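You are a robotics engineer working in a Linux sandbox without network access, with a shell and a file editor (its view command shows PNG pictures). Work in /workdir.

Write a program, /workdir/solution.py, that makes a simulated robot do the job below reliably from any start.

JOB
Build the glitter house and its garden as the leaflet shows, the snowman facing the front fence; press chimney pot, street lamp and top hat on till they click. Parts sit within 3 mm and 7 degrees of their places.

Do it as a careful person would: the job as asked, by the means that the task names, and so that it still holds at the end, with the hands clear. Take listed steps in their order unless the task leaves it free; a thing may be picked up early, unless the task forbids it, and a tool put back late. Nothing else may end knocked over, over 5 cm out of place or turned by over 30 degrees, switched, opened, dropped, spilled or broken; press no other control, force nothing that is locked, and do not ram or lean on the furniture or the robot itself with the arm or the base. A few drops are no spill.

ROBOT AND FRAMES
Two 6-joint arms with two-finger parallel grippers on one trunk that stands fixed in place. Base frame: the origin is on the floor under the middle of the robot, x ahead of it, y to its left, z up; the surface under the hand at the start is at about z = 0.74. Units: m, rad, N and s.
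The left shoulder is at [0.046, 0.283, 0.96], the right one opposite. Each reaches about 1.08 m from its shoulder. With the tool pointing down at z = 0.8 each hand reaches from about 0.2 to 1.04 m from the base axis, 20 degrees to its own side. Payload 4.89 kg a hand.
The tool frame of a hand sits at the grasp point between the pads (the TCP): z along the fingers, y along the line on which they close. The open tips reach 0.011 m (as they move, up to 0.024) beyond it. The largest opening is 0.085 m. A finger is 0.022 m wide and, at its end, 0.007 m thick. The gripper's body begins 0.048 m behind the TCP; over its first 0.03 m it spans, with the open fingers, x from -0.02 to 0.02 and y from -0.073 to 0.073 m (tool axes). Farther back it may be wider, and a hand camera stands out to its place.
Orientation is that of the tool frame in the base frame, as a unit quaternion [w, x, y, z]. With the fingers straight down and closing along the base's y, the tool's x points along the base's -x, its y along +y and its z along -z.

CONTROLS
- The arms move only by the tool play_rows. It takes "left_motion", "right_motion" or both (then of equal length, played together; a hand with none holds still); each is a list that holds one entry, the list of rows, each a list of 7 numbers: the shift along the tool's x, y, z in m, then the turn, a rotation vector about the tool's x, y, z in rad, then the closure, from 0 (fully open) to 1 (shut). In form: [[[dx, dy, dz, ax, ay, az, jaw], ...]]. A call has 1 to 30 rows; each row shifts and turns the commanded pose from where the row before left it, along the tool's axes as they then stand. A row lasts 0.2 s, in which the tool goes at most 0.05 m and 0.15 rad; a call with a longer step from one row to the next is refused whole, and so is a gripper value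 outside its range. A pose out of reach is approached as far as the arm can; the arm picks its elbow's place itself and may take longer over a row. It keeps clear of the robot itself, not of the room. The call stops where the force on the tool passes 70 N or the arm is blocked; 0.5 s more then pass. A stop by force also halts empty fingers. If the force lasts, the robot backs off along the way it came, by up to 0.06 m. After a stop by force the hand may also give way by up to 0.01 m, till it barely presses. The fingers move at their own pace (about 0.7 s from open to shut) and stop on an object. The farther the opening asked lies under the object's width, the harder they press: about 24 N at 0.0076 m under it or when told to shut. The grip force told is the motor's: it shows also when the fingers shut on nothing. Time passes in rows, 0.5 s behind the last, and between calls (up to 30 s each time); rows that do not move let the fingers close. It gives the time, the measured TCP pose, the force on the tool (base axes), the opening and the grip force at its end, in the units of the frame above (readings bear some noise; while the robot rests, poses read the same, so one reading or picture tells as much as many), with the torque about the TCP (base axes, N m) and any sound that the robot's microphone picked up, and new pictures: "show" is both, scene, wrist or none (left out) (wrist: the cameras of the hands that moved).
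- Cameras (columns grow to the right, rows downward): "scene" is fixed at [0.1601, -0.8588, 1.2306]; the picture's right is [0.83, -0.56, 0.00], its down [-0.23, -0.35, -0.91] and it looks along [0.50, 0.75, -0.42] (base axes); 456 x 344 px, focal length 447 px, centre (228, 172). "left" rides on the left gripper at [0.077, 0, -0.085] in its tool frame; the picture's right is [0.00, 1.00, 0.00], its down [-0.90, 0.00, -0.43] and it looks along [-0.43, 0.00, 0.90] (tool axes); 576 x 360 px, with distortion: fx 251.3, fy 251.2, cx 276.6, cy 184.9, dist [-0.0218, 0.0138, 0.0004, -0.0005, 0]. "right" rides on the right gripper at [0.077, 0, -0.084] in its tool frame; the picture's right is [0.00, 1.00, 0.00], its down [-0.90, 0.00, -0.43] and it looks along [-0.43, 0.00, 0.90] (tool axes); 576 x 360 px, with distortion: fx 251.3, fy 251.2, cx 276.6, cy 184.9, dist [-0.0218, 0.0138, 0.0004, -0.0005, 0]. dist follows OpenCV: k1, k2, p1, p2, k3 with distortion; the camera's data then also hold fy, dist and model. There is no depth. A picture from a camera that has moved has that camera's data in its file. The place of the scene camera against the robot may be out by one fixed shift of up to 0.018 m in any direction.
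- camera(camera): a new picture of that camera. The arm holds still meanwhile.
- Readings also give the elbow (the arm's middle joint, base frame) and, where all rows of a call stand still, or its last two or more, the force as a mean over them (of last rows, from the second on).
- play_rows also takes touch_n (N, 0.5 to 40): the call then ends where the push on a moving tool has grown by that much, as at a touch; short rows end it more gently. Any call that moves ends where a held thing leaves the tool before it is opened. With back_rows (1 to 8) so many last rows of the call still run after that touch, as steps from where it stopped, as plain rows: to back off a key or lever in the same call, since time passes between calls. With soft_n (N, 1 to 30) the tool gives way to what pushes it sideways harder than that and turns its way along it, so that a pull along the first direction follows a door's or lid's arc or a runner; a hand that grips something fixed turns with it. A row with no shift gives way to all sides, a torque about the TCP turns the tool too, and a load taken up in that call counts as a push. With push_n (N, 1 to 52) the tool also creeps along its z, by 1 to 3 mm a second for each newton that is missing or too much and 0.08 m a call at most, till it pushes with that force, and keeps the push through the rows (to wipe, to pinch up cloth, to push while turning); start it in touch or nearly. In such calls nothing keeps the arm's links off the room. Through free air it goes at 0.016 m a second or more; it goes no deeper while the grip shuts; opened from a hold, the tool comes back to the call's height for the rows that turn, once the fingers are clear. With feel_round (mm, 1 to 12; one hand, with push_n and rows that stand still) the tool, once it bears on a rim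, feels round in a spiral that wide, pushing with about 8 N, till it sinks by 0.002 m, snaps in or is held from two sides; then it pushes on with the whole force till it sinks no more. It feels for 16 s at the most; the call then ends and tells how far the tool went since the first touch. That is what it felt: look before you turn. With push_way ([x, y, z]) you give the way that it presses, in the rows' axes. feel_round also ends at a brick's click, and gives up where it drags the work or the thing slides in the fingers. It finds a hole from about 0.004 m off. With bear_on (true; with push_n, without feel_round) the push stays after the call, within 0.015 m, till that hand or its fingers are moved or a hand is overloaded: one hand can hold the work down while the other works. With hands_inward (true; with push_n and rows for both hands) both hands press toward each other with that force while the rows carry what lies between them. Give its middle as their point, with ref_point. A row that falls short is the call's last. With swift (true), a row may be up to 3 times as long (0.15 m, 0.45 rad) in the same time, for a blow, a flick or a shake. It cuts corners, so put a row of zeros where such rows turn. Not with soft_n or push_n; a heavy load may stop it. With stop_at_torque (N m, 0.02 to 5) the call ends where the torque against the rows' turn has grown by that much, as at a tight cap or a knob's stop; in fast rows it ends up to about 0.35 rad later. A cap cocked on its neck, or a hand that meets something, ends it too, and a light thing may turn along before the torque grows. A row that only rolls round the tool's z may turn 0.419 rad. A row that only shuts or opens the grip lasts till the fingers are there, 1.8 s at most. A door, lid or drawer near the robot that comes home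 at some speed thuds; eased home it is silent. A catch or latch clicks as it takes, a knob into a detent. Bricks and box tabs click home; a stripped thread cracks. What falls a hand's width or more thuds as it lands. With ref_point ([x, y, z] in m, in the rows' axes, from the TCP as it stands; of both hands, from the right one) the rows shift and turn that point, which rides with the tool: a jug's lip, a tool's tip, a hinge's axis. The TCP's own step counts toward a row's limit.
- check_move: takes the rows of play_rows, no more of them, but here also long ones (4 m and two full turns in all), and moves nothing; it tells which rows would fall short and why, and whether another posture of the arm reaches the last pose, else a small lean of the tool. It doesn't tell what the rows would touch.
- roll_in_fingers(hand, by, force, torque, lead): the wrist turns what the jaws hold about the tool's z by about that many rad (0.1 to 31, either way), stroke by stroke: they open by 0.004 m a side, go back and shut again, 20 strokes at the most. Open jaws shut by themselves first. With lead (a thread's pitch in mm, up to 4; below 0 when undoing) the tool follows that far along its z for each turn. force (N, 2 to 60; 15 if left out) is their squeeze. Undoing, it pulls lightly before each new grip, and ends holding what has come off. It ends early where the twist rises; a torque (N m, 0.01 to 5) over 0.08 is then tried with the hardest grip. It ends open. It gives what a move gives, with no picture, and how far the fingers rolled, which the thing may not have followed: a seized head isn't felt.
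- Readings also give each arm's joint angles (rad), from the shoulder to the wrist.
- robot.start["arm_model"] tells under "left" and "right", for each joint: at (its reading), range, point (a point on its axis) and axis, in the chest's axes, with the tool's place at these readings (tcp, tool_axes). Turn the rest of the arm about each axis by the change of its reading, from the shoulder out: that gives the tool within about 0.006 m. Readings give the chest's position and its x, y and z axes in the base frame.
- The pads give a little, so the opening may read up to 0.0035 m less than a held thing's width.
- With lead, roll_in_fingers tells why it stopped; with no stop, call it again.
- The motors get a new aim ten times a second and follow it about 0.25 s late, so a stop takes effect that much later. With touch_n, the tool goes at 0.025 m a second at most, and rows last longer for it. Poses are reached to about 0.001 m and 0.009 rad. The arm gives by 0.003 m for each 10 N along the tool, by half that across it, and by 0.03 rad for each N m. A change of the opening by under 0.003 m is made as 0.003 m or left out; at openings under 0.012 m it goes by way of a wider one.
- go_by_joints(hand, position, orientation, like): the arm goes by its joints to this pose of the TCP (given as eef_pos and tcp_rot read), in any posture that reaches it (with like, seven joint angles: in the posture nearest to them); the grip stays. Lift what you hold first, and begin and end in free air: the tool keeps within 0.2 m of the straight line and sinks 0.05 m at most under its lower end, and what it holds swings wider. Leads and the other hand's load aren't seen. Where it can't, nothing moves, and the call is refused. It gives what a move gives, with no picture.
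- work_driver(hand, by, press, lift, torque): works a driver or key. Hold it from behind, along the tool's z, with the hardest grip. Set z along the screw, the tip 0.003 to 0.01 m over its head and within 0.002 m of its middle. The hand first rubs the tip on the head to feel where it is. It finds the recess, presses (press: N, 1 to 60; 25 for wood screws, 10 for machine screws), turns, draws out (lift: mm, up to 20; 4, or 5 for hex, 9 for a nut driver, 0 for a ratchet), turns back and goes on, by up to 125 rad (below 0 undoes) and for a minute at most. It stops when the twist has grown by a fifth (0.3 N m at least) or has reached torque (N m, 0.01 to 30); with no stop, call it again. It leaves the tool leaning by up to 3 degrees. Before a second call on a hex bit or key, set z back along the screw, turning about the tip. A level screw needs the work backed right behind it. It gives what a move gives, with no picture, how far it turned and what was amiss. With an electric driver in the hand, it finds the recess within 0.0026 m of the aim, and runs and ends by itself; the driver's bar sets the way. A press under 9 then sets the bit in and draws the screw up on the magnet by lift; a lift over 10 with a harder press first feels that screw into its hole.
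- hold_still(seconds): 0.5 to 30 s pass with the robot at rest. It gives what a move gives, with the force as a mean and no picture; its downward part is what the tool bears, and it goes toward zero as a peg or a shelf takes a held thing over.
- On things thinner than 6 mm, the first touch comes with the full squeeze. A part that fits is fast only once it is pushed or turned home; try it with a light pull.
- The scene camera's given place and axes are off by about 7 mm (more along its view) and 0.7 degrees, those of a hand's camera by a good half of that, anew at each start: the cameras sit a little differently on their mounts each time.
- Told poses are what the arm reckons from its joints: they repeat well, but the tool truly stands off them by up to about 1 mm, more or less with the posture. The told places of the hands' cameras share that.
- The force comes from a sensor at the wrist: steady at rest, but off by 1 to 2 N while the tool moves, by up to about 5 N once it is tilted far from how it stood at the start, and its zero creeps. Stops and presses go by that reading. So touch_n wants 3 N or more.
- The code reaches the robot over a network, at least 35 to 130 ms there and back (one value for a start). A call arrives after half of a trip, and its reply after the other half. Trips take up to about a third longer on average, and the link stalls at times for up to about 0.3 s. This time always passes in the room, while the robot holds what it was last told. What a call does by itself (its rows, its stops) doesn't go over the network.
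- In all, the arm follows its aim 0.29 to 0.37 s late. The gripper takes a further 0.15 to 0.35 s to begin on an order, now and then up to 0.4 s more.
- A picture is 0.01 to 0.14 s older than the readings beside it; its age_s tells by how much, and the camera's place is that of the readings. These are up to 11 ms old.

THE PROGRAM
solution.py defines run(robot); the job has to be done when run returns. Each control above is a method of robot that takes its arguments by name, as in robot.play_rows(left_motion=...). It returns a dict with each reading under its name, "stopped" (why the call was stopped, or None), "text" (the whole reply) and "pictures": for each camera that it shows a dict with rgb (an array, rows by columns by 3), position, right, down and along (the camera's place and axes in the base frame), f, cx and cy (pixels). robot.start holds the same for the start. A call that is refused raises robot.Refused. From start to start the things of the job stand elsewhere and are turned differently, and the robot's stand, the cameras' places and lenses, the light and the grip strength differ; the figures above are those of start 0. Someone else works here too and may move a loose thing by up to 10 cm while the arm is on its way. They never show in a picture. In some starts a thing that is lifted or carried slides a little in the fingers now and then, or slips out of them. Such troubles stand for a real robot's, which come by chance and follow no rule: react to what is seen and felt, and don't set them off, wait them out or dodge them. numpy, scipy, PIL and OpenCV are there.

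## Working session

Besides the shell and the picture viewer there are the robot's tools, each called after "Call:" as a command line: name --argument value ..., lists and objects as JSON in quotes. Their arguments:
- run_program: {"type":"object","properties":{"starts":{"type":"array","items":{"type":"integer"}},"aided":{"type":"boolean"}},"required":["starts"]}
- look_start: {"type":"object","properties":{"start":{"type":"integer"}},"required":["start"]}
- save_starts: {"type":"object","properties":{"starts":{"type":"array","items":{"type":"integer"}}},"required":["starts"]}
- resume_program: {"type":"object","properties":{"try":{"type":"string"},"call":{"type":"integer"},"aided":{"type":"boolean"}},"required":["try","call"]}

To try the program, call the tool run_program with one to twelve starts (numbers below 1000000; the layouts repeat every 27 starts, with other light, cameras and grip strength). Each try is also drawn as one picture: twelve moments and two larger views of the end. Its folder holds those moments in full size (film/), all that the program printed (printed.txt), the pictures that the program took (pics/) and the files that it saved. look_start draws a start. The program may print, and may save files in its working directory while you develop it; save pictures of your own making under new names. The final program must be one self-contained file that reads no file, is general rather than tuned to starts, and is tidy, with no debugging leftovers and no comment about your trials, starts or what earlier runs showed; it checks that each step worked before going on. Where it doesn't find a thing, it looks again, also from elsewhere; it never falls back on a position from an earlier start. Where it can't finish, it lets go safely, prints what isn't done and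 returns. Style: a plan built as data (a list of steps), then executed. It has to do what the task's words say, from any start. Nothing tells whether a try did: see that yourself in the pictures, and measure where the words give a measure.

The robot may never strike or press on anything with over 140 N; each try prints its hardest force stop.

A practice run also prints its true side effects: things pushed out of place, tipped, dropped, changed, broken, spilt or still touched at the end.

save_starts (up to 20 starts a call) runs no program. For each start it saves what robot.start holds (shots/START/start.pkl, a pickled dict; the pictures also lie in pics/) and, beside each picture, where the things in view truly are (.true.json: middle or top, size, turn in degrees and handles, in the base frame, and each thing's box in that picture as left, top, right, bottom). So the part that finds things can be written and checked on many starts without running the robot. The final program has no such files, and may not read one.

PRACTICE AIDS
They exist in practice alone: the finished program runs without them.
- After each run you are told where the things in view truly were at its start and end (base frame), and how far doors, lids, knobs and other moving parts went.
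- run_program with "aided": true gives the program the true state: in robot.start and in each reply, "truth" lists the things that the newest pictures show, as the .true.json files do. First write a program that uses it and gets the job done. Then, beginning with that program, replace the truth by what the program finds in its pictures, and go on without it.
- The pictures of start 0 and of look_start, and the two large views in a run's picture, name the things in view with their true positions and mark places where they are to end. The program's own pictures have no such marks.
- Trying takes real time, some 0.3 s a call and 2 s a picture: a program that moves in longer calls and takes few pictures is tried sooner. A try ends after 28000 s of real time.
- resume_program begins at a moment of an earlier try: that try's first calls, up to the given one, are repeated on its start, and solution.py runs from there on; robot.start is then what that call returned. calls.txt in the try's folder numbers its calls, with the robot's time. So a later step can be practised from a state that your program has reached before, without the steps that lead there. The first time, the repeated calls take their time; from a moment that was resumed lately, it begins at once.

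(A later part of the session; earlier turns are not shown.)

```bash
cd /workdir; cat dev/build.sh dev/trace.py dev/resume.py dev/lib.py dev/p1.py dev/ed.py
```

```text
#!/bin/bash
cd /workdir; cat src/[0-9]*.py "$@" > solution.py; python3 -m py_compile solution.py

import pickle, json, builtins, time, traceback
np.set_printoptions(suppress=True, linewidth=200, precision=1)
_out=open('log.txt','w'); _S=dict(n=0,calls=0,truth=[],t=0,b=None,t0=time.time())
def say(*a): builtins.print('[%d %.0f %.0f]'%(_S['calls'],_S['t'],time.time()-_S['t0']),*a,file=_out,flush=True)
def print(*a): say('PRINT',*a); builtins.print(*a)
NAMES={'side wall':'side wall','back gable':'back gable','door gable':'door gable','garden gate':'gate','picket fence':'fence','small glitter tree':'small tree','tall glitter tree':'tall tree','battery tea light':'tea light','glitter roof':'roof','snowman':'snowman','chimney pot':'chimney pot','street lamp':'street lamp','top hat':'top hat'}
def _things(rep):
    tr=rep.get('truth'); return (tr['things'] if isinstance(tr,dict) else tr) or []
class Spy:
    def __init__(s,robot): s.r=robot; s.start=robot.start; s.Refused=robot.Refused; _S['start']=robot.start
    def __getattr__(s,k):
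        def call(**a):
            rep=getattr(s.r,k)(**a); _S['calls']+=1; _S['t']=rep.get('time',_S['t']); _S['rep']=rep
            if k=='camera': _S['truth']=_things(rep)
            if rep.get('heard'): say('  heard',rep['heard'])
            st=rep.get('stopped')
            if st and 'as much as was asked' not in st: say('  stopped',st[:150])
            if k=='play_rows' and ('short' in rep['text'] or 'reach' in rep['text']): say('  text',[l[:200] for l in rep['text'].split('\n') if 'short' in l])
            return rep
        return call
def vs(kind,frame):
    h=_S['b'].hand; f=inverse(h.base)@frame; c=middle_of(kind,f); ts=[t for t in _S['truth'] if NAMES.get(t['name'])==kind]
    if not ts: return '-'
    t=min(ts,key=lambda t:np.linalg.norm(c-t['centre'])); n=max(KINDS[kind].turns,1)
    return 'err %s tilt %.1f/%.1f'%((c-t['centre'])*1000,tilt_of(f)/DEG,t['tilt'])+(' yaw %.1f'%(wrapped((heading(f)-(t['yaw']+90)*DEG)*n)/n/DEG) if KINDS[kind].turns else '')
def short(f): return '%s t%.0f y%.0f'%(f[:3,3]*1000,tilt_of(f)/DEG,heading(f)/DEG)
def wrap(owner,name,after=None,before=None):
    old=getattr(owner,name) if not isinstance(owner,dict) else owner[name]
    def new(*a,**k):
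        if before: before(*a,**k)
        r=old(*a,**k)
        if after: after(r,*a,**k)
        return r
    if isinstance(owner,dict): owner[name]=new
    else: setattr(owner,name,new)
def keep(v,h):
    b=_S['b']; _S['n']+=1; v.no=_S['n']
    pickle.dump(dict(rgb=(v.rgb*255).round().astype(np.uint8),position=v.told[:3,3],right=v.told[:3,0],down=v.told[:3,1],along=v.told[:3,2],f=v.focal[0],fy=v.focal[1],cx=v.centre[0],cy=v.centre[1],dist=v.dist,error=v.camera.error,white=v.camera.white,tool=v.tool,gap=v.gap,other=dict(base=h.base,side=h.side,where=dict(b.where),truth=_S['truth'],done=set(b.done),call=_S['calls'])),open('v%03d.pkl'%v.no,'wb'))
wrap(Hand,'view',keep)
wrap(Builder,'__init__',lambda r,b,rob:_S.update(b=b))
wrap(globals(),'calibrate',lambda r,*a:say('cal share %.2f'%r[1],short(r[0]),a[0][0].camera.error[:3]*1000))
wrap(Bench,'search',lambda r,b,views,step,*a:say('search v%d'%views[0].no,step.name,'%.2f'%r,short(b.where[step.name]) if step.name in b.where else None))
wrap(Bench,'contradicts',lambda r,b,views,name:r and say('CONTRADICTS v%d'%views[0].no,name))
_sc={}
wrap(globals(),'judged',lambda r,*a:_sc.__setitem__(r.frame[:3,:3].tobytes()+r.frame[:2,3].tobytes(),r.score))
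wrap(Bench,'look_closely',lambda r,b,step,*a:say('close v%d'%(_S['n']-1),step.name,*(['NONE'] if r is None else ['%.2f'%_sc.get(r[:3,:3].tobytes()+r[:2,3].tobytes(),-1),short(r),vs(step.kind,r)])))
wrap(globals(),'seen_in_hand',lambda r,s,kind,f:say('inhand v%d'%s.view.no,kind,'%.2f'%r.score,'moved',(middle_of(kind,r.frame)-middle_of(kind,f))*1000,'| prior',vs(kind,f),'| fit',vs(kind,r.frame)) or pickle.dump((kind,f),open('h%03d.pkl'%s.view.no,'wb')))
wrap(Builder,'pick',lambda r,b,step,m,rel:say('picked gap %.1f f %.0f'%(b.hand.gap*1000,_S['rep'][b.hand.side+'_gripper_force'])),lambda b,step,m,rel:say('move %.1f take %.1f lean %.0f open %.0f leave %.1f lean %.0f open %.0f'%(m.cost,m.take.cost,angle_between(m.take.tool[:3,2],-UP)/DEG,m.take.opening*1000,m.leave.cost,angle_between(m.leave.tool[:3,2],-UP)/DEG,m.leave.opening*1000),'to',short(m.leave.tool@m.held)))
wrap(Builder,'enter',lambda r,b,*a:_S.update(seat=None),lambda b,held,stop:_S.update(seat=stop.frame@inverse(held),seat2=stop.frame@inverse(held)))
wrap(Hand,'feel_to',lambda r,h,goal,*a,**k:(r or _S.get('seat') is not None) and say('  touch' if r else '  free',(h.now-(goal if _S.get('seat') is None else _S['seat']))[:3,3]*1000,h.force))
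wrap(Hand,'push',lambda r,h,f,**k:say('  push',f,*k,(h.now-_S['seat2'])[:3,3]*1000,h.force))
wrap(Hand,'confirms',lambda r,h,t:r or say('  BARRED',short(t),_S['rep']['text'][:150]))
wrap(Builder,'refit',lambda r,b,s,step,f:len(s)>2 and say('inspect',step.name,'%.2f'%r.score,b.seated(step,r.frame),short(r.frame)))
wrap(Builder,'carry_out',None,lambda b,step:(say('== STEP',step.name),pickle.dump(dict(where=b.where,done=b.done,clicked=b.clicked,side=b.hand.side,hands={s:(h.base,h.camera.error,h.camera.white,h.aim,h.jaw) for s,h in b.hands.items()},call=_S['calls'],start={k:_S['start'][k] for k in ('arm_model','chest position','chest axes')}),open('state_%s.pkl'%step.name.replace(' ','_'),'wb'))))
_run=run
def run(robot):
    try: _run(Spy(robot))
    except Exception: say(traceback.format_exc()); builtins.print('CRASH',traceback.format_exc()[-300:])
    say('END')
# usage: resume.py run "step name" [extra tail file] -> builds solution.py that resumes at this step; prints the call
import sys,pickle,base64,subprocess,os
run,step=sys.argv[1:3]
st=pickle.load(open(f'/workdir/runs/{run}/state_{step.replace(" ","_")}.pkl','rb'))
if 'start' not in st:
    d=pickle.load(open('/workdir/shots/%s/start.pkl'%run.split('start')[1],'rb')); st['start']={k:d[k] for k in ('arm_model','chest position','chest axes')}
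tail='''
import base64
_ST=pickle.loads(base64.b64decode(%r))
def restored(b):
    b.where,b.done,b.clicked=_ST['where'],_ST['done'],_ST['clicked']
    for s,(base,err,white,aim,jaw) in _ST['hands'].items():
        h=b.hands[s]; h.work_in(inverse(base)); h.camera.error,h.camera.white,h.aim,h.jaw=err,white,aim,jaw
    b.hand=b.hands[_ST['side']]; _S['calls']=_ST['call']
    for k,v in _ST.get('extra',{}).items(): setattr(b,k,v)
Builder.find_plate=restored
_run2=run
def run(robot):
    robot.start.update(_ST['start']); _run2(robot)
_co=Builder.carry_out
class _Enough(Exception): pass
def _carry(b,step):
    if step.name not in b.done: _co(b,step)
    if step.name==%r: raise _Enough()
Builder.carry_out=_carry
'''%(base64.b64encode(pickle.dumps(st)).decode(),os.environ.get('UNTIL',''))
open('/tmp/tail.py','w').write(tail)
subprocess.run(['/workdir/dev/build.sh','dev/trace.py','/tmp/tail.py',*sys.argv[3:]],check=True)
print('call',st['call'])
import glob, sys, os, pickle, json, time
sys.path.insert(0,'/workdir/dev')
from mont import mont
for _f in sorted(glob.glob('/workdir/src/[0-9]*.py')): exec(compile(open(_f).read(),_f,'exec'))
np.set_printoptions(suppress=True, linewidth=200, precision=3)
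def load_pic(f):
    j=json.load(open(f[:-4]+'.json')); j['rgb']=cv2.imread(f)[...,::-1]; return j
def truth(s):
    T={}
    for c in ('scene','right','left'):
        for t in json.load(open(f'/workdir/shots/{s}/pics/000_{c}.true.json'))['things']: T[(t['name'],tuple(t['centre']))]=t
    return list(T.values())
def true_kit(s):
    g=[t for t in truth(s) if t['name']=='garden gate'][0]['centre']; return pose([g[0]+0.065,g[1]-0.202,0.762])
def kept(f,base=np.eye(4)):
    d=pickle.load(open(f,'rb')); c=Camera(); c.error=d['error']; c.white=d.get('white'); v=View(d,c,base,base@d['tool'],d['gap']); v.other=d.get('other'); return v
def bgr(v): return np.ascontiguousarray((v.rgb[...,::-1]*255).round().astype(np.uint8))
def rect(v,o,ex,ey,w,h,res):
    a,b=np.meshgrid((np.arange(int(w/res))+.5)*res-w/2,(np.arange(int(h/res))+.5)*res-h/2)
    return v.sample(bgr(v),v.project(np.array(o)+a[...,None]*np.array(ex)+b[...,None]*np.array(ey)),True)
from vis import grid
def lastrun(): return sorted(glob.glob('/workdir/runs/*/'))[-1]
def draw(im,v,pieces,frame,S=1,col=(0,255,0),off=(0,0)):
    for p in pieces:
        P=carry(frame,p.corners)
        h=ConvexHull(p.corners); 
        es=set()
        for k,(s,nb) in enumerate(zip(h.simplices,h.neighbors)):
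            for j in range(3):
                n1,n2=h.equations[k],h.equations[nb[j]]
                e=carry(inverse(frame),v.eye[:3,3]); f1=n1[:3]@e+n1[3]>0; f2=n2[:3]@e+n2[3]>0
                if f1!=f2 or (f1 and n1[:3]@n2[:3]<0.5 and p.colour is None): es.add(tuple(sorted(np.delete(s,j))))
        for a,b in es:
            L=P[a]+np.linspace(0,1,20)[:,None]*(P[b]-P[a]); L=L[carry(inverse(v.eye),L)[:,2]>0.03]
            q=carry(inverse(v.eye),L); L=L[np.hypot(q[:,0],q[:,1])<1.6*q[:,2]]
            if len(L)>1: cv2.polylines(im,[np.round(((v.project(L)-off+.5)*S-.5)*8).astype(np.int32)],False,col,1,cv2.LINE_AA,3)
    return im
def crop(v,centre,half,S,bodies=(),gamma=1):
    u=np.round(v.project(centre)).astype(int); off=u-half
    im=np.pad(bgr(v),((400,400),(400,400),(0,0)))[np.clip(off[1]+400,0,1000):,np.clip(off[0]+400,0,1200):][:2*half,:2*half]
    im=cv2.resize((255*(im/255.)**gamma).astype(np.uint8),None,fx=S,fy=S,interpolation=cv2.INTER_CUBIC)
    for b in bodies: draw(im,v,b[0],b[1],S,b[2] if len(b)>2 else (255,255,0),off)
    return im
NAMES={'side wall':'side wall','back gable':'back gable','door gable':'door gable','garden gate':'gate','picket fence':'fence','small glitter tree':'small tree','tall glitter tree':'tall tree','battery tea light':'tea light','glitter roof':'roof','snowman':'snowman','chimney pot':'chimney pot','street lamp':'street lamp','top hat':'top hat'}
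DATA=sorted(glob.glob('/workdir/runs/01[23]_start*/'),key=lambda r:int(r[:-1].split('start')[1]))
def sno(r): return int(r.rstrip('/').split('start')[1])
def data(r):
    d=json.load(open(r+'truth.json')); return np.array(d['kr']),np.array(d['kl']),d['things']
def views_of(r,names,side='right'):
    kr,kl,T=data(r); k=kr if side=='right' else kl
    W=plate_white([kept(r+f'cal_{side}{i}.pkl') for i in range(4)],k); vs=[kept(r+n+'.pkl',inverse(k)) for n in names]
    for v in vs: v.camera.white=W
    return vs
def vs_truth(kind,frame,T):
    c=carry(frame,MIDDLES[kind]); ts=[t for t in T if NAMES.get(t['name'])==kind]
    if not ts: return None
    t=min(ts,key=lambda t:np.linalg.norm(c-t['centre'])); 
    return (c-t['centre'])*1000,tilt_of(frame)/DEG,t['tilt'],wrapped((heading(frame)-(t['yaw']+90)*DEG)*max(KINDS[kind].turns,1))/max(KINDS[kind].turns,1)/DEG if KINDS[kind].turns else 0
def rv(run,n):
    r=run if run.startswith('/') else glob.glob(f'/workdir/runs/{run}/')[0]
    return kept(r+'v%03d.pkl'%n)
def bodies_of(v,without=None): return FIXTURES+[Body(SHAPES[KIND_OF[n]],f) for n,f in v.other['where'].items() if n!=without]
class Rob:
    def check_move(s,**k): return {'text':'every row is in reach'}
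def restore(run,step):
    st=pickle.load(open(f'/workdir/runs/{run}/state_{step.replace(" ","_")}.pkl','rb'))
    rob=Rob(); rob.start=pickle.load(open('/workdir/shots/%d/start.pkl'%(int(run.split('start')[1])%27),'rb')); rob.start.update(st.get('start',{}))
    b=Builder(rob); b.where,b.done=st['where'],st['done']
    for s,(base,err,white,aim,jaw) in st['hands'].items():
        h=b.hands[s]; h.work_in(inverse(base)); h.camera.error,h.camera.white,h.aim,h.jaw=err,white,aim,jaw
    s=[p for p in PLAN if p.name==step][0]; b.hand=b.hands[s.side]
    return b,s
def short(f): return '%s t%.0f y%.0f'%(np.round(f[:3,3]*1000,1),tilt_of(f)/DEG,heading(f)/DEG)
def desc(m):
    if not m.take: return 'NONE'
    def e(b): return '%.1f/l%d/o%d'%(b.cost,angle_between(b.tool[:3,2],-UP)/DEG,b.opening*1000-m.width*1000)
    return '%.1f(%s>%s)'%(m.cost,e(m.take),e(m.leave))
# offline planner test on the recorded layouts
from lib import *
from multiprocessing import Pool
cv2.setNumThreads(1)
def fake(r):
    kr,kl,T=data(r); rob=Rob(); rob.start=pickle.load(open(f'/workdir/shots/{sno(r)}/start.pkl','rb'))
    b=Builder(rob)
    for h in b.hands.values(): h.work_in(kr)
    F=pickle.load(open(r+'found.pkl','rb'))
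    slots={'gate':[0],'door gable':[1],'back gable':[2],'side wall':[4,5],'fence':[3,6,7,8]}
    for s in PLAN:
        if s.kind in PANELS: b.where[s.name]=RACK_SLOTS[slots[s.kind].pop(0)]
        else:
            i=[k for k,f in F].index(s.kind); f=F.pop(i)[1]
            if s.kind=='chimney pot':
                t=[t for t in T if t['name']=='chimney pot'][0]['tilt']
                if abs(t-tilt_of(f)/DEG)>100: f=f@pose([0,0,0.016],pitched(math.pi))
            b.where[s.name]=afloat(s.kind,f)
    return b
def desc(m):
    if not m.take: return 'NONE'
    def e(b): return '%.1f/l%d/o%d'%(b.cost,angle_between(b.tool[:3,2],-UP)/DEG,b.opening*1000-m.width*1000)
    return '%.1f(%s>%s)'%(m.cost,e(m.take),e(m.leave))
def one(r):
    b=fake(r); out=[]; t0=time.time(); first=r==sel[0]
    def pick(step,move,relief): b.last=move; return move.held
    def put(step,held,stop,*a): b.where[step.name]=raised(stop.frame,-0.0025*(stop.cost>0)); b.moved=step.name
    b.look_closely=lambda st:b.where[st.name]
    b.pick,b.put=pick,put
    for s in PLAN:
        if s.kind in PANELS and not first: b.where[s.name]=b.goal(s); continue
        b.done={p.name for p in PLAN[:PLAN.index(s)]}; b.hand=b.hands[s.side]; t1=time.time(); o='%s t%d'%(s.name,tilt_of(b.where[s.name])/DEG); n=0; worst=0
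        try:
            viewpoints(b.hand,s.kind,b.where[s.name],b.parts(s.name))
            while True:
                d=b.advance(s,1.5*n,0); o+=' '+desc(b.last)+('' if b.moved==s.name else b.moved)+'t%d'%(tilt_of(b.where[b.moved])/DEG); n+=1; worst=max(worst,b.last.cost)
                if d or n>5: break
        except Trouble as e: o+=' '+str(e); b.where[s.name]=b.goal(s); worst=99
        if first or worst>1.5 or n>1: out.append(o+' %.0fs'%(time.time()-t1))
    return '%d %.0fs '%(sno(r),time.time()-t0)+' | '.join(out)
nums=[a for a in sys.argv[1:] if a.isdigit()]
sel=[r for r in DATA if not nums or str(sno(r)) in nums]
if __name__=='__main__':
    with Pool(2) as p:
        for o in p.imap(one,sel): print(o,flush=True)
def sub(f,a,b,n=1):
    f=f if f.startswith('/') else [x for x in __import__('glob').glob('/workdir/src/'+f+'*')][0]
    s=open(f).read(); assert a in s,(f,a); open(f,'w').write(s.replace(a,b) if n==0 else s.replace(a,b,n))
def between(f,a,b,new):
    f=f if f.startswith('/') else [x for x in __import__('glob').glob('/workdir/src/'+f+'*')][0]
    s=open(f).read(); i=s.index(a); j=s.index(b,i) if b else len(s); open(f,'w').write(s[:i]+new+s[j:])
```

```bash
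cd /workdir; sed -i 's/"tall tree": \[(37, (0,), 0, 9, 19)\]/"tall tree": [(37, (0,), 0, 10, 20)]/; s/"small tree": \[(33, (0,), 0, 9, 19)\]/"small tree": [(33, (0,), 0, 10, 20)]/' src/10_kit.py; grep -n 'tree": \[' src/10_kit.py; cd dev; time ./py p1.py 10 1
```

```text
133:    "tall tree": [(37, (0,), 0, 10, 20)],
134:    "small tree": [(33, (0,), 0, 10, 20)],
1 29s tea light t0 0.8(0.1/l0/o18>0.1/l0/o16)t0 5s | right wall t0 0.3(0.1/l0/o18>0.1/l0/o16)t0 1s | left wall t0 0.3(0.1/l0/o18>0.1/l0/o16)t0 0s | door gable t0 0.3(0.1/l0/o18>0.2/l0/o16)t0 1s | back gable t0 0.3(0.1/l0/o18>0.2/l0/o16)t0 1s | roof t0 0.4(0.1/l0/o18>0.2/l0/o16)t0 1s | chimney pot t2 0.6(0.2/l2/o18>0.2/l0/o16)t0 2s | tall tree t0 1.0(0.1/l0/o18>0.2/l0/o16)t0 4s | back tree t0 1.0(0.1/l0/o18>0.1/l0/o16)t0 3s | left tree t108 2.1(0.6/l58/o12>0.4/l50/o16)t0 1s | street lamp t82 1.4(0.2/l22/o18>0.7/l59/o16)t0 2s | snowman t0 0.4(0.1/l0/o17>0.1/l0/o15)t0 4s | top hat t0 0.6(0.1/l0/o18>0.1/l0/o16)t0 1s | gate t0 0.4(0.1/l0/o18>0.2/l0/o16)t0 1s | right fence t0 0.4(0.1/l0/o18>0.2/l0/o16)t0 1s | middle fence t0 0.6(0.2/l19/o18>0.2/l19/o16)t0 2s | left fence t0 0.4(0.1/l0/o18>0.2/l0/o16)t0 0s | side fence t0 0.3(0.1/l9/o18>0.1/l9/o16)t0 0s
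real	0m30.219s
user	0m29.624s
sys	0m0.461s
```

```bash
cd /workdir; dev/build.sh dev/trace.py
```

```text
(no output)
```

Call:
run_program --starts '[1,3,11,2]' --aided true

```text
start 1: the program ran to its end; ended at 47 s after 23 calls; force stops 0; side effects: none; picture: runs/023_start1/film.png
truly, at the start (base frame, m): side wall middle [0.636, 0.355, 0.778], turned -90.0 degrees; side wall middle [0.566, 0.355, 0.778], turned -90.0 degrees; back gable middle [0.636, 0.262, 0.798], turned -90.0 degrees; door gable middle [0.566, 0.262, 0.798], turned -90.0 degrees; garden gate middle [0.496, 0.262, 0.772], turned -90.0 degrees; picket fence middle [0.496, 0.355, 0.769], turned -90.0 degrees; picket fence middle [0.496, 0.44, 0.769], turned -90.0 degrees; picket fence middle [0.566, 0.44, 0.769], turned -90.0 degrees; picket fence middle [0.636, 0.44, 0.769], turned -90.0 degrees; small glitter tree middle [0.433, -0.303, 0.777], turned -97.0 degrees; small glitter tree middle [0.459, -0.459, 0.754], turned -147.0 degrees; tall glitter tree middle [0.632, -0.333, 0.783], turned -142.0 degrees; battery tea light middle [0.474, -0.154, 0.769], turned -100.0 degrees; glitter roof middle [0.608, -0.172, 0.788], turned -90.0 degrees; snowman middle [0.501, -0.21, 0.778], turned -90.0 degrees; chimney pot middle [0.441, -0.262, 0.757], turned -30.0 degrees
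truly, at the end (base frame, m): side wall middle [0.636, 0.355, 0.778], turned -90.0 degrees; side wall middle [0.566, 0.355, 0.778], turned -90.0 degrees; back gable middle [0.636, 0.262, 0.798], turned -90.0 degrees; door gable middle [0.566, 0.262, 0.798], turned -90.0 degrees; garden gate middle [0.496, 0.262, 0.772], turned -90.0 degrees; picket fence middle [0.496, 0.355, 0.769], turned -90.0 degrees; picket fence middle [0.496, 0.44, 0.769], turned -90.0 degrees; picket fence middle [0.566, 0.44, 0.769], turned -90.0 degrees; picket fence middle [0.636, 0.44, 0.769], turned -90.0 degrees; small glitter tree middle [0.433, -0.303, 0.777], turned -97.0 degrees; small glitter tree middle [0.459, -0.459, 0.754], turned -147.0 degrees; tall glitter tree middle [0.632, -0.333, 0.783], turned -142.0 degrees; battery tea light middle [0.474, -0.154, 0.769], turned -100.0 degrees; glitter roof middle [0.608, -0.172, 0.788], turned -90.0 degrees; snowman middle [0.501, -0.21, 0.778], turned -90.0 degrees; chimney pot middle [0.441, -0.262, 0.757], turned -30.0 degrees
CRASH ^^^
  File "solution.py", line 928, in recognise
    for frame in resting_poses(kind, spot):
                 ~~~~~~~~~~~~~^^^^^^^^^^^^
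  File "solution.py", line 881, in resting_poses
    key, _, tilts, turns = KINDS[kind]
    ^^^^^^^^^^^^^^^^^^^^
ValueError: too many values to unpack (expected 4)

start 3: the program ran to its end; ended at 46 s after 23 calls; force stops 0; side effects: none; picture: runs/023_start3/film.png
truly, at the start (base frame, m): side wall middle [0.686, 0.255, 0.778], turned -90.0 degrees; side wall middle [0.616, 0.255, 0.778], turned -90.0 degrees; back gable middle [0.686, 0.162, 0.798], turned -90.0 degrees; door gable middle [0.616, 0.162, 0.798], turned -90.0 degrees; garden gate middle [0.546, 0.162, 0.772], turned -90.0 degrees; picket fence middle [0.546, 0.255, 0.769], turned -90.0 degrees; picket fence middle [0.546, 0.34, 0.769], turned -90.0 degrees; picket fence middle [0.616, 0.34, 0.769], turned -90.0 degrees; picket fence middle [0.686, 0.34, 0.769], turned -90.0 degrees; small glitter tree middle [0.488, -0.363, 0.777], turned -31.0 degrees; small glitter tree middle [0.482, -0.262, 0.777], turned -134.0 degrees; tall glitter tree middle [0.706, -0.431, 0.783], turned 59.0 degrees; battery tea light middle [0.557, -0.222, 0.769], turned -123.0 degrees; glitter roof middle [0.658, -0.272, 0.788], turned -90.0 degrees; snowman middle [0.551, -0.31, 0.778], turned -90.0 degrees; chimney pot middle [0.628, -0.519, 0.748], turned 3.0 degrees
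truly, at the end (base frame, m): side wall middle [0.686, 0.255, 0.778], turned -90.0 degrees; side wall middle [0.616, 0.255, 0.778], turned -90.0 degrees; back gable middle [0.686, 0.162, 0.798], turned -90.0 degrees; door gable middle [0.616, 0.162, 0.798], turned -90.0 degrees; garden gate middle [0.546, 0.162, 0.772], turned -90.0 degrees; picket fence middle [0.546, 0.255, 0.769], turned -90.0 degrees; picket fence middle [0.546, 0.34, 0.769], turned -90.0 degrees; picket fence middle [0.616, 0.34, 0.769], turned -90.0 degrees; picket fence middle [0.686, 0.34, 0.769], turned -90.0 degrees; small glitter tree middle [0.488, -0.363, 0.777], turned -31.0 degrees; small glitter tree middle [0.482, -0.262, 0.777], turned -134.0 degrees; tall glitter tree middle [0.706, -0.431, 0.783], turned 59.0 degrees; battery tea light middle [0.557, -0.222, 0.769], turned -123.0 degrees; glitter roof middle [0.658, -0.272, 0.788], turned -90.0 degrees; snowman middle [0.551, -0.31, 0.778], turned -90.0 degrees; chimney pot middle [0.628, -0.519, 0.748], turned 3.0 degrees
CRASH ^^^
  File "solution.py", line 928, in recognise
    for frame in resting_poses(kind, spot):
                 ~~~~~~~~~~~~~^^^^^^^^^^^^
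  File "solution.py", line 881, in resting_poses
    key, _, tilts, turns = KINDS[kind]
    ^^^^^^^^^^^^^^^^^^^^
ValueError: too many values to unpack (expected 4)

start 11: the program ran to its end; ended at 48 s after 23 calls; force stops 0; side effects: none; picture: runs/023_start11/film.png
truly, at the start (base frame, m): side wall middle [0.586, 0.355, 0.778], turned -90.0 degrees; side wall middle [0.516, 0.355, 0.778], turned -90.0 degrees; back gable middle [0.586, 0.262, 0.798], turned -90.0 degrees; door gable middle [0.516, 0.262, 0.798], turned -90.0 degrees; garden gate middle [0.446, 0.262, 0.772], turned -90.0 degrees; picket fence middle [0.446, 0.355, 0.769], turned -90.0 degrees; picket fence middle [0.446, 0.44, 0.769], turned -90.0 degrees; picket fence middle [0.516, 0.44, 0.769], turned -90.0 degrees; picket fence middle [0.586, 0.44, 0.769], turned -90.0 degrees; small glitter tree middle [0.516, -0.28, 0.777], turned -90.0 degrees; small glitter tree middle [0.509, -0.362, 0.777], turned 93.0 degrees; tall glitter tree middle [0.456, -0.361, 0.783], turned -2.0 degrees; battery tea light middle [0.418, -0.128, 0.769], turned 171.0 degrees; glitter roof middle [0.558, -0.172, 0.788], turned -90.0 degrees; snowman middle [0.451, -0.21, 0.778], turned -90.0 degrees; chimney pot middle [0.614, -0.398, 0.747], turned -174.0 degrees
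truly, at the end (base frame, m): side wall middle [0.586, 0.355, 0.778], turned -90.0 degrees; side wall middle [0.516, 0.355, 0.778], turned -90.0 degrees; back gable middle [0.586, 0.262, 0.798], turned -90.0 degrees; door gable middle [0.516, 0.262, 0.798], turned -90.0 degrees; garden gate middle [0.446, 0.262, 0.772], turned -90.0 degrees; picket fence middle [0.446, 0.355, 0.769], turned -90.0 degrees; picket fence middle [0.446, 0.44, 0.769], turned -90.0 degrees; picket fence middle [0.516, 0.44, 0.769], turned -90.0 degrees; picket fence middle [0.586, 0.44, 0.769], turned -90.0 degrees; small glitter tree middle [0.516, -0.28, 0.777], turned -90.0 degrees; small glitter tree middle [0.509, -0.362, 0.777], turned 93.0 degrees; tall glitter tree middle [0.456, -0.361, 0.783], turned -2.0 degrees; battery tea light middle [0.418, -0.128, 0.769], turned 171.0 degrees; glitter roof middle [0.558, -0.172, 0.788], turned -90.0 degrees; snowman middle [0.451, -0.21, 0.778], turned -90.0 degrees; chimney pot middle [0.614, -0.398, 0.747], turned -174.0 degrees
CRASH ^^^
  File "solution.py", line 928, in recognise
    for frame in resting_poses(kind, spot):
                 ~~~~~~~~~~~~~^^^^^^^^^^^^
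  File "solution.py", line 881, in resting_poses
    key, _, tilts, turns = KINDS[kind]
    ^^^^^^^^^^^^^^^^^^^^
ValueError: too many values to unpack (expected 4)

start 2: the program ran to its end; ended at 48 s after 23 calls; force stops 0; side effects: none; picture: runs/023_start2/film.png
truly, at the start (base frame, m): side wall middle [0.736, 0.405, 0.778], turned -90.0 degrees; side wall middle [0.666, 0.405, 0.778], turned -90.0 degrees; back gable middle [0.736, 0.312, 0.798], turned -90.0 degrees; door gable middle [0.666, 0.312, 0.798], turned -90.0 degrees; garden gate middle [0.596, 0.312, 0.772], turned -90.0 degrees; picket fence middle [0.596, 0.405, 0.769], turned -90.0 degrees; picket fence middle [0.596, 0.49, 0.769], turned -90.0 degrees; picket fence middle [0.666, 0.49, 0.769], turned -90.0 degrees; picket fence middle [0.736, 0.49, 0.769], turned -90.0 degrees; small glitter tree middle [0.666, -0.23, 0.777], turned -90.0 degrees; small glitter tree middle [0.552, -0.277, 0.777], turned -95.0 degrees; tall glitter tree middle [0.736, -0.23, 0.783], turned -90.0 degrees; battery tea light middle [0.575, -0.066, 0.769], turned -179.0 degrees; glitter roof middle [0.708, -0.122, 0.788], turned -90.0 degrees; snowman middle [0.601, -0.16, 0.778], turned -90.0 degrees; chimney pot middle [0.549, -0.162, 0.757], turned -26.0 degrees
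truly, at the end (base frame, m): side wall middle [0.736, 0.405, 0.778], turned -90.0 degrees; side wall middle [0.666, 0.405, 0.778], turned -90.0 degrees; back gable middle [0.736, 0.312, 0.798], turned -90.0 degrees; door gable middle [0.666, 0.312, 0.798], turned -90.0 degrees; garden gate middle [0.596, 0.312, 0.772], turned -90.0 degrees; picket fence middle [0.596, 0.405, 0.769], turned -90.0 degrees; picket fence middle [0.596, 0.49, 0.769], turned -90.0 degrees; picket fence middle [0.666, 0.49, 0.769], turned -90.0 degrees; picket fence middle [0.736, 0.49, 0.769], turned -90.0 degrees; small glitter tree middle [0.666, -0.23, 0.777], turned -90.0 degrees; small glitter tree middle [0.552, -0.277, 0.777], turned -95.0 degrees; tall glitter tree middle [0.736, -0.23, 0.783], turned -90.0 degrees; battery tea light middle [0.575, -0.066, 0.769], turned -179.0 degrees; glitter roof middle [0.708, -0.122, 0.788], turned -90.0 degrees; snowman middle [0.601, -0.16, 0.778], turned -90.0 degrees; chimney pot middle [0.549, -0.162, 0.757], turned -26.0 degrees
CRASH ^^^
  File "solution.py", line 928, in recognise
    for frame in resting_poses(kind, spot):
                 ~~~~~~~~~~~~~^^^^^^^^^^^^
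  File "solution.py", line 881, in resting_poses
    key, _, tilts, turns = KINDS[kind]
    ^^^^^^^^^^^^^^^^^^^^
ValueError: too many values to unpack (expected 4)
```

```bash
cd /workdir; sed -i 's/    key, _, tilts, turns = KINDS\[kind\]/    key, _, tilts, turns, _ = KINDS[kind]/' src/38_find.py; grep -n "= KINDS\[" src/*.py; python3 -m pyflakes --version; python3 -m pylint --version; python3 -m flake8 --version; dev/build.sh dev/trace.py
```

```text
src/38_find.py:19:    key, radius = KINDS[kind].key, KINDS[kind].radius * MM
src/38_find.py:46:    key, _, tilts, turns, _ = KINDS[kind]
python3.13: No module named pyflakes
python3.13: No module named pylint
python3.13: No module named flake8
```

Call:
run_program --starts '[1,3]' --aided true

```text
start 1: the program ran to its end; ended at 1618 s after 766 calls; force stops 0; side effects: none; picture: runs/024_start1/film.png
truly, at the start (base frame, m): side wall middle [0.636, 0.355, 0.778], turned -90.0 degrees; side wall middle [0.566, 0.355, 0.778], turned -90.0 degrees; back gable middle [0.636, 0.262, 0.798], turned -90.0 degrees; door gable middle [0.566, 0.262, 0.798], turned -90.0 degrees; garden gate middle [0.496, 0.262, 0.772], turned -90.0 degrees; picket fence middle [0.496, 0.355, 0.769], turned -90.0 degrees; picket fence middle [0.496, 0.44, 0.769], turned -90.0 degrees; picket fence middle [0.566, 0.44, 0.769], turned -90.0 degrees; picket fence middle [0.636, 0.44, 0.769], turned -90.0 degrees; small glitter tree middle [0.433, -0.303, 0.777], turned -97.0 degrees; small glitter tree middle [0.459, -0.459, 0.754], turned -147.0 degrees; tall glitter tree middle [0.632, -0.333, 0.783], turned -142.0 degrees; battery tea light middle [0.474, -0.154, 0.769], turned -100.0 degrees;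 glitter roof middle [0.608, -0.172, 0.788], turned -90.0 degrees; snowman middle [0.501, -0.21, 0.778], turned -90.0 degrees; chimney pot middle [0.441, -0.262, 0.757], turned -30.0 degrees
truly, at the end (base frame, m): side wall middle [0.601, 0.056, 0.782], turned 0.0 degrees; back gable middle [0.631, 0.09, 0.802], turned -90.0 degrees; door gable middle [0.572, 0.09, 0.802], turned -90.0 degrees; garden gate middle [0.497, 0.09, 0.776], turned 90.0 degrees; picket fence middle [0.497, -0.023, 0.773], turned -90.0 degrees; picket fence middle [0.497, 0.036, 0.773], turned 90.0 degrees; picket fence middle [0.567, 0.44, 0.769], turned -90.0 degrees; picket fence middle [0.637, 0.44, 0.769], turned -90.0 degrees; small glitter tree middle [0.625, -0.05, 0.781], turned -136.0 degrees; small glitter tree middle [0.558, 0.156, 0.781], turned -91.0 degrees; tall glitter tree middle [0.625, 0.01, 0.787], turned -51.0 degrees; glitter roof middle [0.602, 0.09, 0.842], turned -90.0 degrees; snowman middle [0.557, -0.016, 0.782], turned -88.0 degrees; chimney pot middle [0.602, 0.09, 0.882], turned -70.0 degrees; street lamp middle [0.533, 0.046, 0.799], turned -162.0 degrees; top hat middle [0.557, -0.016, 0.813], turned 57.0 degrees
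back tree: the part left the right hand
middle fence: it is not where it was last seen
middle fence: the fingers closed to 49 mm
middle fence: the fingers closed to 49 mm
middle fence: the fingers closed to 49 mm
middle fence: there is no room to take it
middle fence: there is no room to take it
middle fence: there is no room to take it
middle fence: there is no room to take it
middle fence: there is no room to take it
middle fence: there is no room to take it
middle fence: there is no room to take it
Stopped: the middle fence would not go into its place
Not done: middle fence, left fence, side fence

start 3: the program ran to its end; ended at 1664 s after 879 calls; force stops 0; side effects: none; picture: runs/024_start3/film.png
truly, at the start (base frame, m): side wall middle [0.686, 0.255, 0.778], turned -90.0 degrees; side wall middle [0.616, 0.255, 0.778], turned -90.0 degrees; back gable middle [0.686, 0.162, 0.798], turned -90.0 degrees; door gable middle [0.616, 0.162, 0.798], turned -90.0 degrees; garden gate middle [0.546, 0.162, 0.772], turned -90.0 degrees; picket fence middle [0.546, 0.255, 0.769], turned -90.0 degrees; picket fence middle [0.546, 0.34, 0.769], turned -90.0 degrees; picket fence middle [0.616, 0.34, 0.769], turned -90.0 degrees; picket fence middle [0.686, 0.34, 0.769], turned -90.0 degrees; small glitter tree middle [0.488, -0.363, 0.777], turned -31.0 degrees; small glitter tree middle [0.482, -0.262, 0.777], turned -134.0 degrees; tall glitter tree middle [0.706, -0.431, 0.783], turned 59.0 degrees; battery tea light middle [0.557, -0.222, 0.769], turned -123.0 degrees; glitter roof middle [0.658, -0.272, 0.788], turned -90.0 degrees; snowman middle [0.551, -0.31, 0.778], turned -90.0 degrees; chimney pot middle [0.628, -0.519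, 0.748], turned 3.0 degrees
truly, at the end (base frame, m): side wall middle [0.651, 0.025, 0.782], turned 0.0 degrees; side wall middle [0.651, -0.044, 0.782], turned 0.0 degrees; back gable middle [0.683, -0.01, 0.802], turned -90.0 degrees; door gable middle [0.621, -0.01, 0.802], turned -90.0 degrees; garden gate middle [0.546, 0.162, 0.772], turned -90.0 degrees; picket fence middle [0.546, 0.255, 0.769], turned -90.0 degrees; picket fence middle [0.546, 0.34, 0.769], turned -90.0 degrees; picket fence middle [0.616, 0.34, 0.769], turned -90.0 degrees; picket fence middle [0.686, 0.34, 0.769], turned -90.0 degrees; small glitter tree middle [0.488, -0.363, 0.777], turned -31.0 degrees; small glitter tree middle [0.482, -0.262, 0.777], turned -134.0 degrees; tall glitter tree middle [0.706, -0.431, 0.783], turned 59.0 degrees; battery tea light middle [0.651, -0.009, 0.773], turned -167.0 degrees; glitter roof middle [0.561, -0.017, 0.806], turned 101.0 degrees; snowman middle [0.551, -0.31, 0.778], turned -90.0 degrees; chimney pot middle [0.671, 0.002, 0.782], turned 69.0 degrees
chimney pot: it found no way in
chimney pot: it found no way in
chimney pot: it found no way in
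chimney pot: it found no way in
chimney pot: it is not where it was last seen
chimney pot: it is not where it was last seen
chimney pot: it is not where it was last seen
chimney pot: it is not where it was last seen
chimney pot: it is not where it was last seen
chimney pot: it is not where it was last seen
Stopped: the chimney pot would not go into its place
Not done: chimney pot, tall tree, back tree, left tree, street lamp, snowman, top hat, gate, right fence, middle fence, left fence, side fence
```

```bash
cd /workdir; grep -n "STEP roof" -A140 runs/024_start3/log.txt | cut -c1-190 | head -150
```

```text
67:[207 456 522] == STEP roof
68-[215 476 541] close v54 roof 0.73 [  47.8 -232.   -13. ] t0 y0 err [0.3 0.2 0. ] tilt 0.0/0.0 yaw -0.1
69-[217 476 542] move 0.4 take 0.1 lean 0 open 38 leave 0.2 lean 0 open 36 to [40.  30.  40.8] t0 y0
70-[224 494 559] picked gap 22.0 f 42
71-[228 504 573] inhand v57 roof 0.80 moved [-0.   0.3 -1.6] | prior err [ 0.1 -0.8  2.9] tilt 0.1/0.0 yaw -0.3 | fit err [ 0.1 -0.4  1.3] tilt 1.7/0.0 yaw -0.3
72-[231 510 583]   touch [ 0.5 -0.1  3.4] [-0.4 -0.8 -0.1]
73-[238 523 597] close v58 roof 0.78 [40.7 30.3 40.7] t1 y-1 err [ 0.   1.1 -0.3] tilt 0.9/0.0 yaw -0.8
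74-[238 523 597] == STEP chimney pot
75-[245 541 613] close v61 chimney pot 0.59 [  18.1 -478.4   -5.9] t180 y179 err [-0.1  0.9  0.1] tilt 179.6/180.0
76-[249 541 620] move 1.4 take 0.5 lean 50 open 33 leave 0.5 lean 40 open 31 to [ -49.  -180.    -2.2] t90 y159
77-[255 554 629] picked gap 14.4 f 40
78-[260 567 649] inhand v64 chimney pot 0.46 moved [0.5 0.8 0.5] | prior err [ 0.3 -0.3 -0.3] tilt 90.2/91.0 | fit err [0.7 0.5 0.1] tilt 90.1/91.0
79-[263 572 660]   touch [-0.9 -0.2 -1.3] [-1.1 -0.7  2.1]
80-[272 594 681] close v66 chimney pot 0.50 [ -50.  -179.4   -4.7] t90 y-30 err [0.8 0.9 1.3] tilt 90.0/90.0
81-[274 594 682] move 1.3 take 0.3 lean 30 open 33 leave 0.6 lean 60 open 31 to [ 41.   31.4 110.7] t0 y0
82-[280 608 696] picked gap 14.4 f 43
83-[284 616 708] inhand v69 chimney pot 0.06 moved [-0.1 -0.  -2.2] | prior err [-1.  -0.4  1.5] tilt 0.2/0.0 | fit err [-1.1 -0.4 -0.6] tilt 0.6/0.0
84-[287 621 720]   touch [ 0.9 -0.4 10.1] [-2.1  1.4  0. ]
85-[291 626 734]   touch [ 0.2 -1.6  9.9] [-2.2  2.   1.1]
86-[295 632 749]   touch [-1.2 -0.3 10.1] [-2.2  1.6 -0.1]
87-[299 637 762]   touch [-0.6  1.9  9.9] [-2.9  0.7  0.7]
88-[303 642 776]   touch [ 1.   1.2 10. ] [-2.6  0.9  0.2]
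89-[307 648 790]   touch [ 1.8 -0.4 10. ] [-3.4  1.3  0.2]
90-[311 654 803]   touch [ 1.2 -1.4 10. ] [-2.7  1.3 -0.6]
91-[315 659 816]   touch [-1.6 -1.6 10.1] [-2.6  0.9 -0.2]
92-[319 665 829]   touch [-1.8  0.6  9.8] [-2.6  1.1  0.4]
93-[323 670 842]   touch [ 0.1  3.1 10.1] [-2.9  1.1  0.2]
94-[327 676 856]   touch [ 2.5  1.3 10. ] [-3.   1.3 -0.1]
95-[331 681 869]   touch [ 3.6 -1.5 10. ] [-2.5  1.1 -0.1]
96-[335 687 882]   touch [ 0.4 -2.8 10. ] [-2.3  0.2  0.9]
97-[339 692 895]   touch [-1.  -2.3 10.2] [-3.1  1.1  1.5]
98-[343 698 910]   touch [-2.7  0.1 10.1] [-2.9  1.4 -0.1]
99-[347 704 923]   touch [-1.3  2.6 10.1] [-3.1  0.8  0.2]
100-[351 709 936]   touch [ 2.   2.6 10.3] [-2.4  0.9  0.3]
101-[355 715 948]   touch [ 3.9 -0.2 10.1] [-3.2  0.8  0.3]
102-[359 721 962]   touch [ 2.2 -2.9  9.9] [-2.4  0.7  0.3]
103-[364 729 977] inhand v70 chimney pot 0.02 moved [-0.3 -0.4  0.5] | prior err [0.3 1.6 0.9] tilt 90.0/90.0 | fit err [0.  1.2 1.4] tilt 90.5/90.0
104-[367 734 987]   touch [ 0.8 -0.3  0.2] [-0.7  1.  -0.6]
105-[368 736 989] PRINT chimney pot: it found no way in
106-[376 754 1007] close v72 chimney pot 0.54 [ -49.4 -179.9   -4.9] t89 y7 err [0.2 0.6 1.2] tilt 89.3/90.0
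107-[378 754 1009] move 1.3 take 0.2 lean 29 open 33 leave 0.6 lean 60 open 31 to [ 41.   31.4 110.7] t0 y0
108-[384 766 1020] picked gap 14.4 f 43
109-[388 773 1032] inhand v75 chimney pot 0.05 moved [-0.1 -0.  -1.9] | prior err [-0.5  0.4  1.3] tilt 0.2/1.0 | fit err [-0.6  0.4 -0.6] tilt 0.5/1.0
110-[391 778 1045]   touch [ 0.1 -0.2 10.2] [-2.7  1.4  0.1]
111-[395 784 1059]   touch [-0.4 -1.4 10.2] [-2.5  1.1  0. ]
112-[399 789 1073]   touch [-1.  -0.5  9.9] [-2.6  1.1  0. ]
113-[403 795 1087]   touch [-0.8  1.2 10.1] [-3.5  1.2  0.2]
114-[407 800 1103]   touch [ 1.5  1.5 10.2] [-3.6  0.5  0.8]
115-[411 806 1118]   touch [ 2.2  0.2 10.3] [-3.   1.2  0.5]
116-[415 811 1132]   touch [ 1.1 -1.9 10.1] [-3.   1.2  0.6]
117-[419 817 1145]   touch [-2.3 -1.5 10.1] [-2.6  0.9  0.4]
118-[423 823 1159]   touch [-1.9  1.5 10.2] [-2.8  1.1  0. ]
119-[427 828 1174]   touch [-0.1  3.6  9.9] [-2.5  1.3  0.1]
120-[431 834 1190]   touch [ 2.6  1.5 10. ] [-2.9  0.2  0.1]
121-[435 839 1205]   touch [ 3.2 -1.1 10. ] [-2.9  1.3  0.3]
122-[439 845 1219]   touch [ 0.1 -2.6 10.1] [-2.4  1.3 -0.1]
123-[443 850 1233]   touch [-1.3 -3.1  9.9] [-2.1  0.9 -0.3]
124-[447 856 1246]   touch [-3.7 -0.1 10. ] [-2.8  1.5  0.7]
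125-[451 862 1261]   touch [-0.7  3.  10.2] [-2.2  1.4  0.4]
126-[455 868 1275]   touch [ 2.   2.7 10.1] [-2.6  1.6  0.6]
127-[459 873 1289]   touch [ 2.8  0.  10.2] [-2.3  1.3  0.3]
128-[463 879 1303]   touch [ 1.5 -2.9 10.1] [-3.5  1.   0. ]
129-[468 887 1319] inhand v76 chimney pot 0.03 moved [-0.2 -0.3  0.4] | prior err [0.9 0.5 1.2] tilt 89.4/90.0 | fit err [0.8 0.2 1.6] tilt 89.7/90.0
130-[471 893 1330]   touch [-0.2 -0.5  0.2] [-0.6  0.1 -1.1]
131-[472 894 1332] PRINT chimney pot: it found no way in
132-[480 912 1350] close v78 chimney pot 0.53 [ -50.1 -180.4   -4.9] t89 y121 err [0.5 1.1 1.2] tilt 89.3/90.0
133-[482 912 1352] move 1.3 take 0.2 lean 29 open 33 leave 0.6 lean 60 open 31 to [ 41.   31.4 110.7] t0 y0
134-[488 926 1367] picked gap 14.4 f 42
135-[492 933 1380] inhand v81 chimney pot 0.05 moved [-0.1  0.  -1.4] | prior err [-0.9 -0.   0.3] tilt 0.3/1.0 | fit err [-1.  -0.  -1.1] tilt 0.7/1.0
136-[495 938 1393]   touch [ 0.1 -0.1 10.2] [-2.8  0.5  0.2]
137-[499 944 1406]   touch [-0.8 -1.7 10.1] [-2.5  0.9 -0.1]
138-[503 950 1420]   touch [-1.4 -0.8 10. ] [-2.7  1.4  0.7]
139-[507 955 1434]   touch [-0.6  1.5 10. ] [-1.9  1.   0.4]
140-[511 960 1449]   touch [ 1.2  1.5 10.1] [-2.8  0.9 -0.4]
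141-[515 966 1461]   touch [2.  0.  9.9] [-2.7  0.9  0.5]
142-[519 971 1474]   touch [ 1. -2. 10.] [-2.   0.8  0.5]
143-[523 977 1487]   touch [-2.2 -1.9  9.9] [-2.5  0.4  0.3]
144-[527 983 1501]   touch [-2.3  1.4  9.9] [-2.6  0.8  0.4]
145-[531 988 1516]   touch [0.5 3.  9.8] [-3.   1.7  0.8]
146-[535 994 1532]   touch [3.1 1.6 9.9] [-3.3  0.9  0.3]
147-[539 999 1547]   touch [ 2.6 -1.5 10.4] [-2.4  1.2  0.2]
148-[543 1005 1560]   touch [ 0.8 -2.9  9.7] [-2.5  1.5  0.7]
149-[547 1010 1573]   touch [-1.7 -3.   9.8] [-3.4  0.9  0.5]
150-[551 1016 1586]   touch [-2.3 -0.2 10. ] [-2.   0.5 -0.1]
151-[555 1022 1600]   touch [-1.3  3.  10. ] [-2.2  1.2 -0.2]
152-[559 1028 1615]   touch [ 2.2  2.7 10. ] [-2.4  0.9 -0.5]
153-[563 1033 1628]   touch [4.1 0.  9.9] [-2.2  1.2  0.5]
154-[567 1039 1642]   touch [ 1.8 -2.6 14. ] [-2.3  1.3  0.7]
155-[572 1047 1656] inhand v82 chimney pot 0.02 moved [-0.1 -0.2  0.3] | prior err [0.6 0.5 0.3] tilt 89.4/90.0 | fit err [0.5 0.3 0.7] tilt 89.6/90.0
156-[575 1053 1667]   touch [-0.2 -0.   0.1] [ 0.2  0.6 -0.1]
157-[576 1054 1668] PRINT chimney pot: it found no way in
158-[584 1072 1684] close v84 chimney pot 0.52 [ -50.5 -180.3   -4.8] t90 y125 err [0.  1.2 1.3] tilt 89.6/90.0
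159-[586 1072 1685] move 1.4 take 0.5 lean 40 open 27 leave 0.5 lean 50 open 31 to [ 41.   31.4 110.7] t0 y-90
160-[593 1082 1695] picked gap 14.4 f 43
161-[597 1089 1705] inhand v87 chimney pot 0.53 moved [0.1 0.9 1.4] | prior err [-0.  -0.4  0.6] tilt 0.2/1.0 | fit err [0.1 0.5 2. ] tilt 0.4/1.0
162-[600 1094 1716]   touch [ 0.5  0.4 10. ] [-1.5  0.1  2.5]
163-[604 1099 1732]   touch [-0.2 -1.7  9.3] [-1.6 -0.7  3.9]
164-[608 1105 1744]   touch [-1.7 -0.2  9.5] [-1.9 -0.6  3.3]
165-[612 1110 1755]   touch [-1.1  0.7 10. ] [-1.2 -0.2  3. ]
166-[616 1116 1767]   touch [ 1.3  1.2 10. ] [-1.6  0.2  3. ]
167-[620 1121 1778]   touch [ 1.9 -0.2  9.9] [-1.4  0.1  3.7]
168-[624 1127 1789]   touch [ 1.2 -2.3  9.7] [-1.8 -0.4  3.3]
169-[628 1132 1800]   touch [-2.6 -1.8  9. ] [-1.5 -0.8  4.2]
170-[632 1138 1812]   touch [-2.5  0.6  9.9] [-2.  -1.   2.6]
171-[636 1144 1824]   touch [0.2 2.7 9.6] [-1.4 -0.4  3.3]
172-[640 1149 1835]   touch [2.7 1.6 9.9] [-1.5 -0.2  3.5]
173-[644 1155 1846]   touch [ 2.4 -2.2  9.8] [-1.8 -0.6  3.6]
174-[648 1161 1858]   touch [ 0.1 -3.2  9.5] [-1.4  0.3  3.9]
175-[652 1166 1868]   touch [-1.8 -3.3  9.1] [-1.3 -0.3  3.5]
176-[656 1172 1879]   touch [-3.2 -0.8  8.8] [-2.  -0.2  4.1]
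177-[660 1178 1890]   touch [-1.8  2.9  9.2] [-1.9  0.3  3.1]
178-[664 1184 1901]   touch [2.4 2.5 9.7] [-1.4 -0.1  2.8]
179-[668 1189 1912]   touch [ 3.5 -0.3  9.4] [-1.4 -0.2  3.5]
180-[672 1195 1924]   touch [ 2.3 -3.3  9.3] [-1.2  0.3  3.1]
181-[677 1203 1936] inhand v88 chimney pot 0.47 moved [ 0.1  0.4 -2.1] | prior err [0.6 0.9 1.4] tilt 89.7/90.0 | fit err [ 0.8  1.3 -0.7] tilt 90.1/90.0
182-[680 1208 1945]   touch [ 0.1 -0.  -0.1] [-1.   0.5 -0.5]
183-[681 1210 1947] PRINT chimney pot: it found no way in
184-[689 1230 1965] close v90 chimney pot 0.52 [ -50.5 -180.1   -5. ] t89 y87 err [0.1 1.4 1.2] tilt 88.6/90.0
185-[691 1230 1966] move 1.3 take 0.2 lean 29 open 33 leave 0.6 lean 60 open 31 to [ 41.   31.4 110.7] t0 y0
186-[697 1243 1979] picked gap 14.4 f 43
187-[701 1250 1990] inhand v93 chimney pot 0.03 moved [ 0.  -0.  -1.5] | prior err [-0.4 -0.1  1.5] tilt 0.2/2.0 | fit err [-0.3 -0.1 -0. ] tilt 0.1/2.0
188-[704 1256 2000]   touch [ 0.6 -0.4  9.1] [-2.5  2.1  0.1]
189-[708 1261 2009]   touch [ 0.  -2.   7.8] [-2.4  1.6  0.1]
190-[712 1267 2020]   touch [-1.4 -0.6  6.8] [-2.5  0.6 -0.2]
191-[716 1274 2031]   touch [-0.7  1.5  4.2] [-2.6  1.1 -0.1]
192-[717 1275 2037]   push 8 [-0.3  1.6 -0.1] [-1.3  0.9  6. ]
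193-[718 1277 2045]   push 13 [-0.4  1.7 -4.2] [-1.6  0.9  8.5]
194-[719 1279 2054]   push 18 [-0.9  1.6 -8.8] [-1.9  0.  15.8]
195-[727 1297 2074] close v94 chimney pot NONE
196-[727 1297 2074] PRINT chimney pot: it is not where it was last seen
197-[735 1314 2088] search v97 chimney pot 0.00 None
198-[744 1337 2107] search v100 chimney pot 0.00 None
199-[751 1353 2121] search v104 chimney pot 0.01 None
200-[760 1376 2140] search v107 chimney pot 0.05 None
201-[760 1376 2140] PRINT chimney pot: it is not where it was last seen
202-[770 1401 2161] search v112 chimney pot 0.05 None
203-[777 1419 2175] search v116 chimney pot 0.03 None
204-[783 1431 2186] search v119 chimney pot 0.00 None
205-[789 1446 2200] search v122 chimney pot 0.00 None
206-[789 1446 2200] PRINT chimney pot: it is not where it was last seen
207-[797 1464 2216] search v126 chimney pot 0.00 None
```

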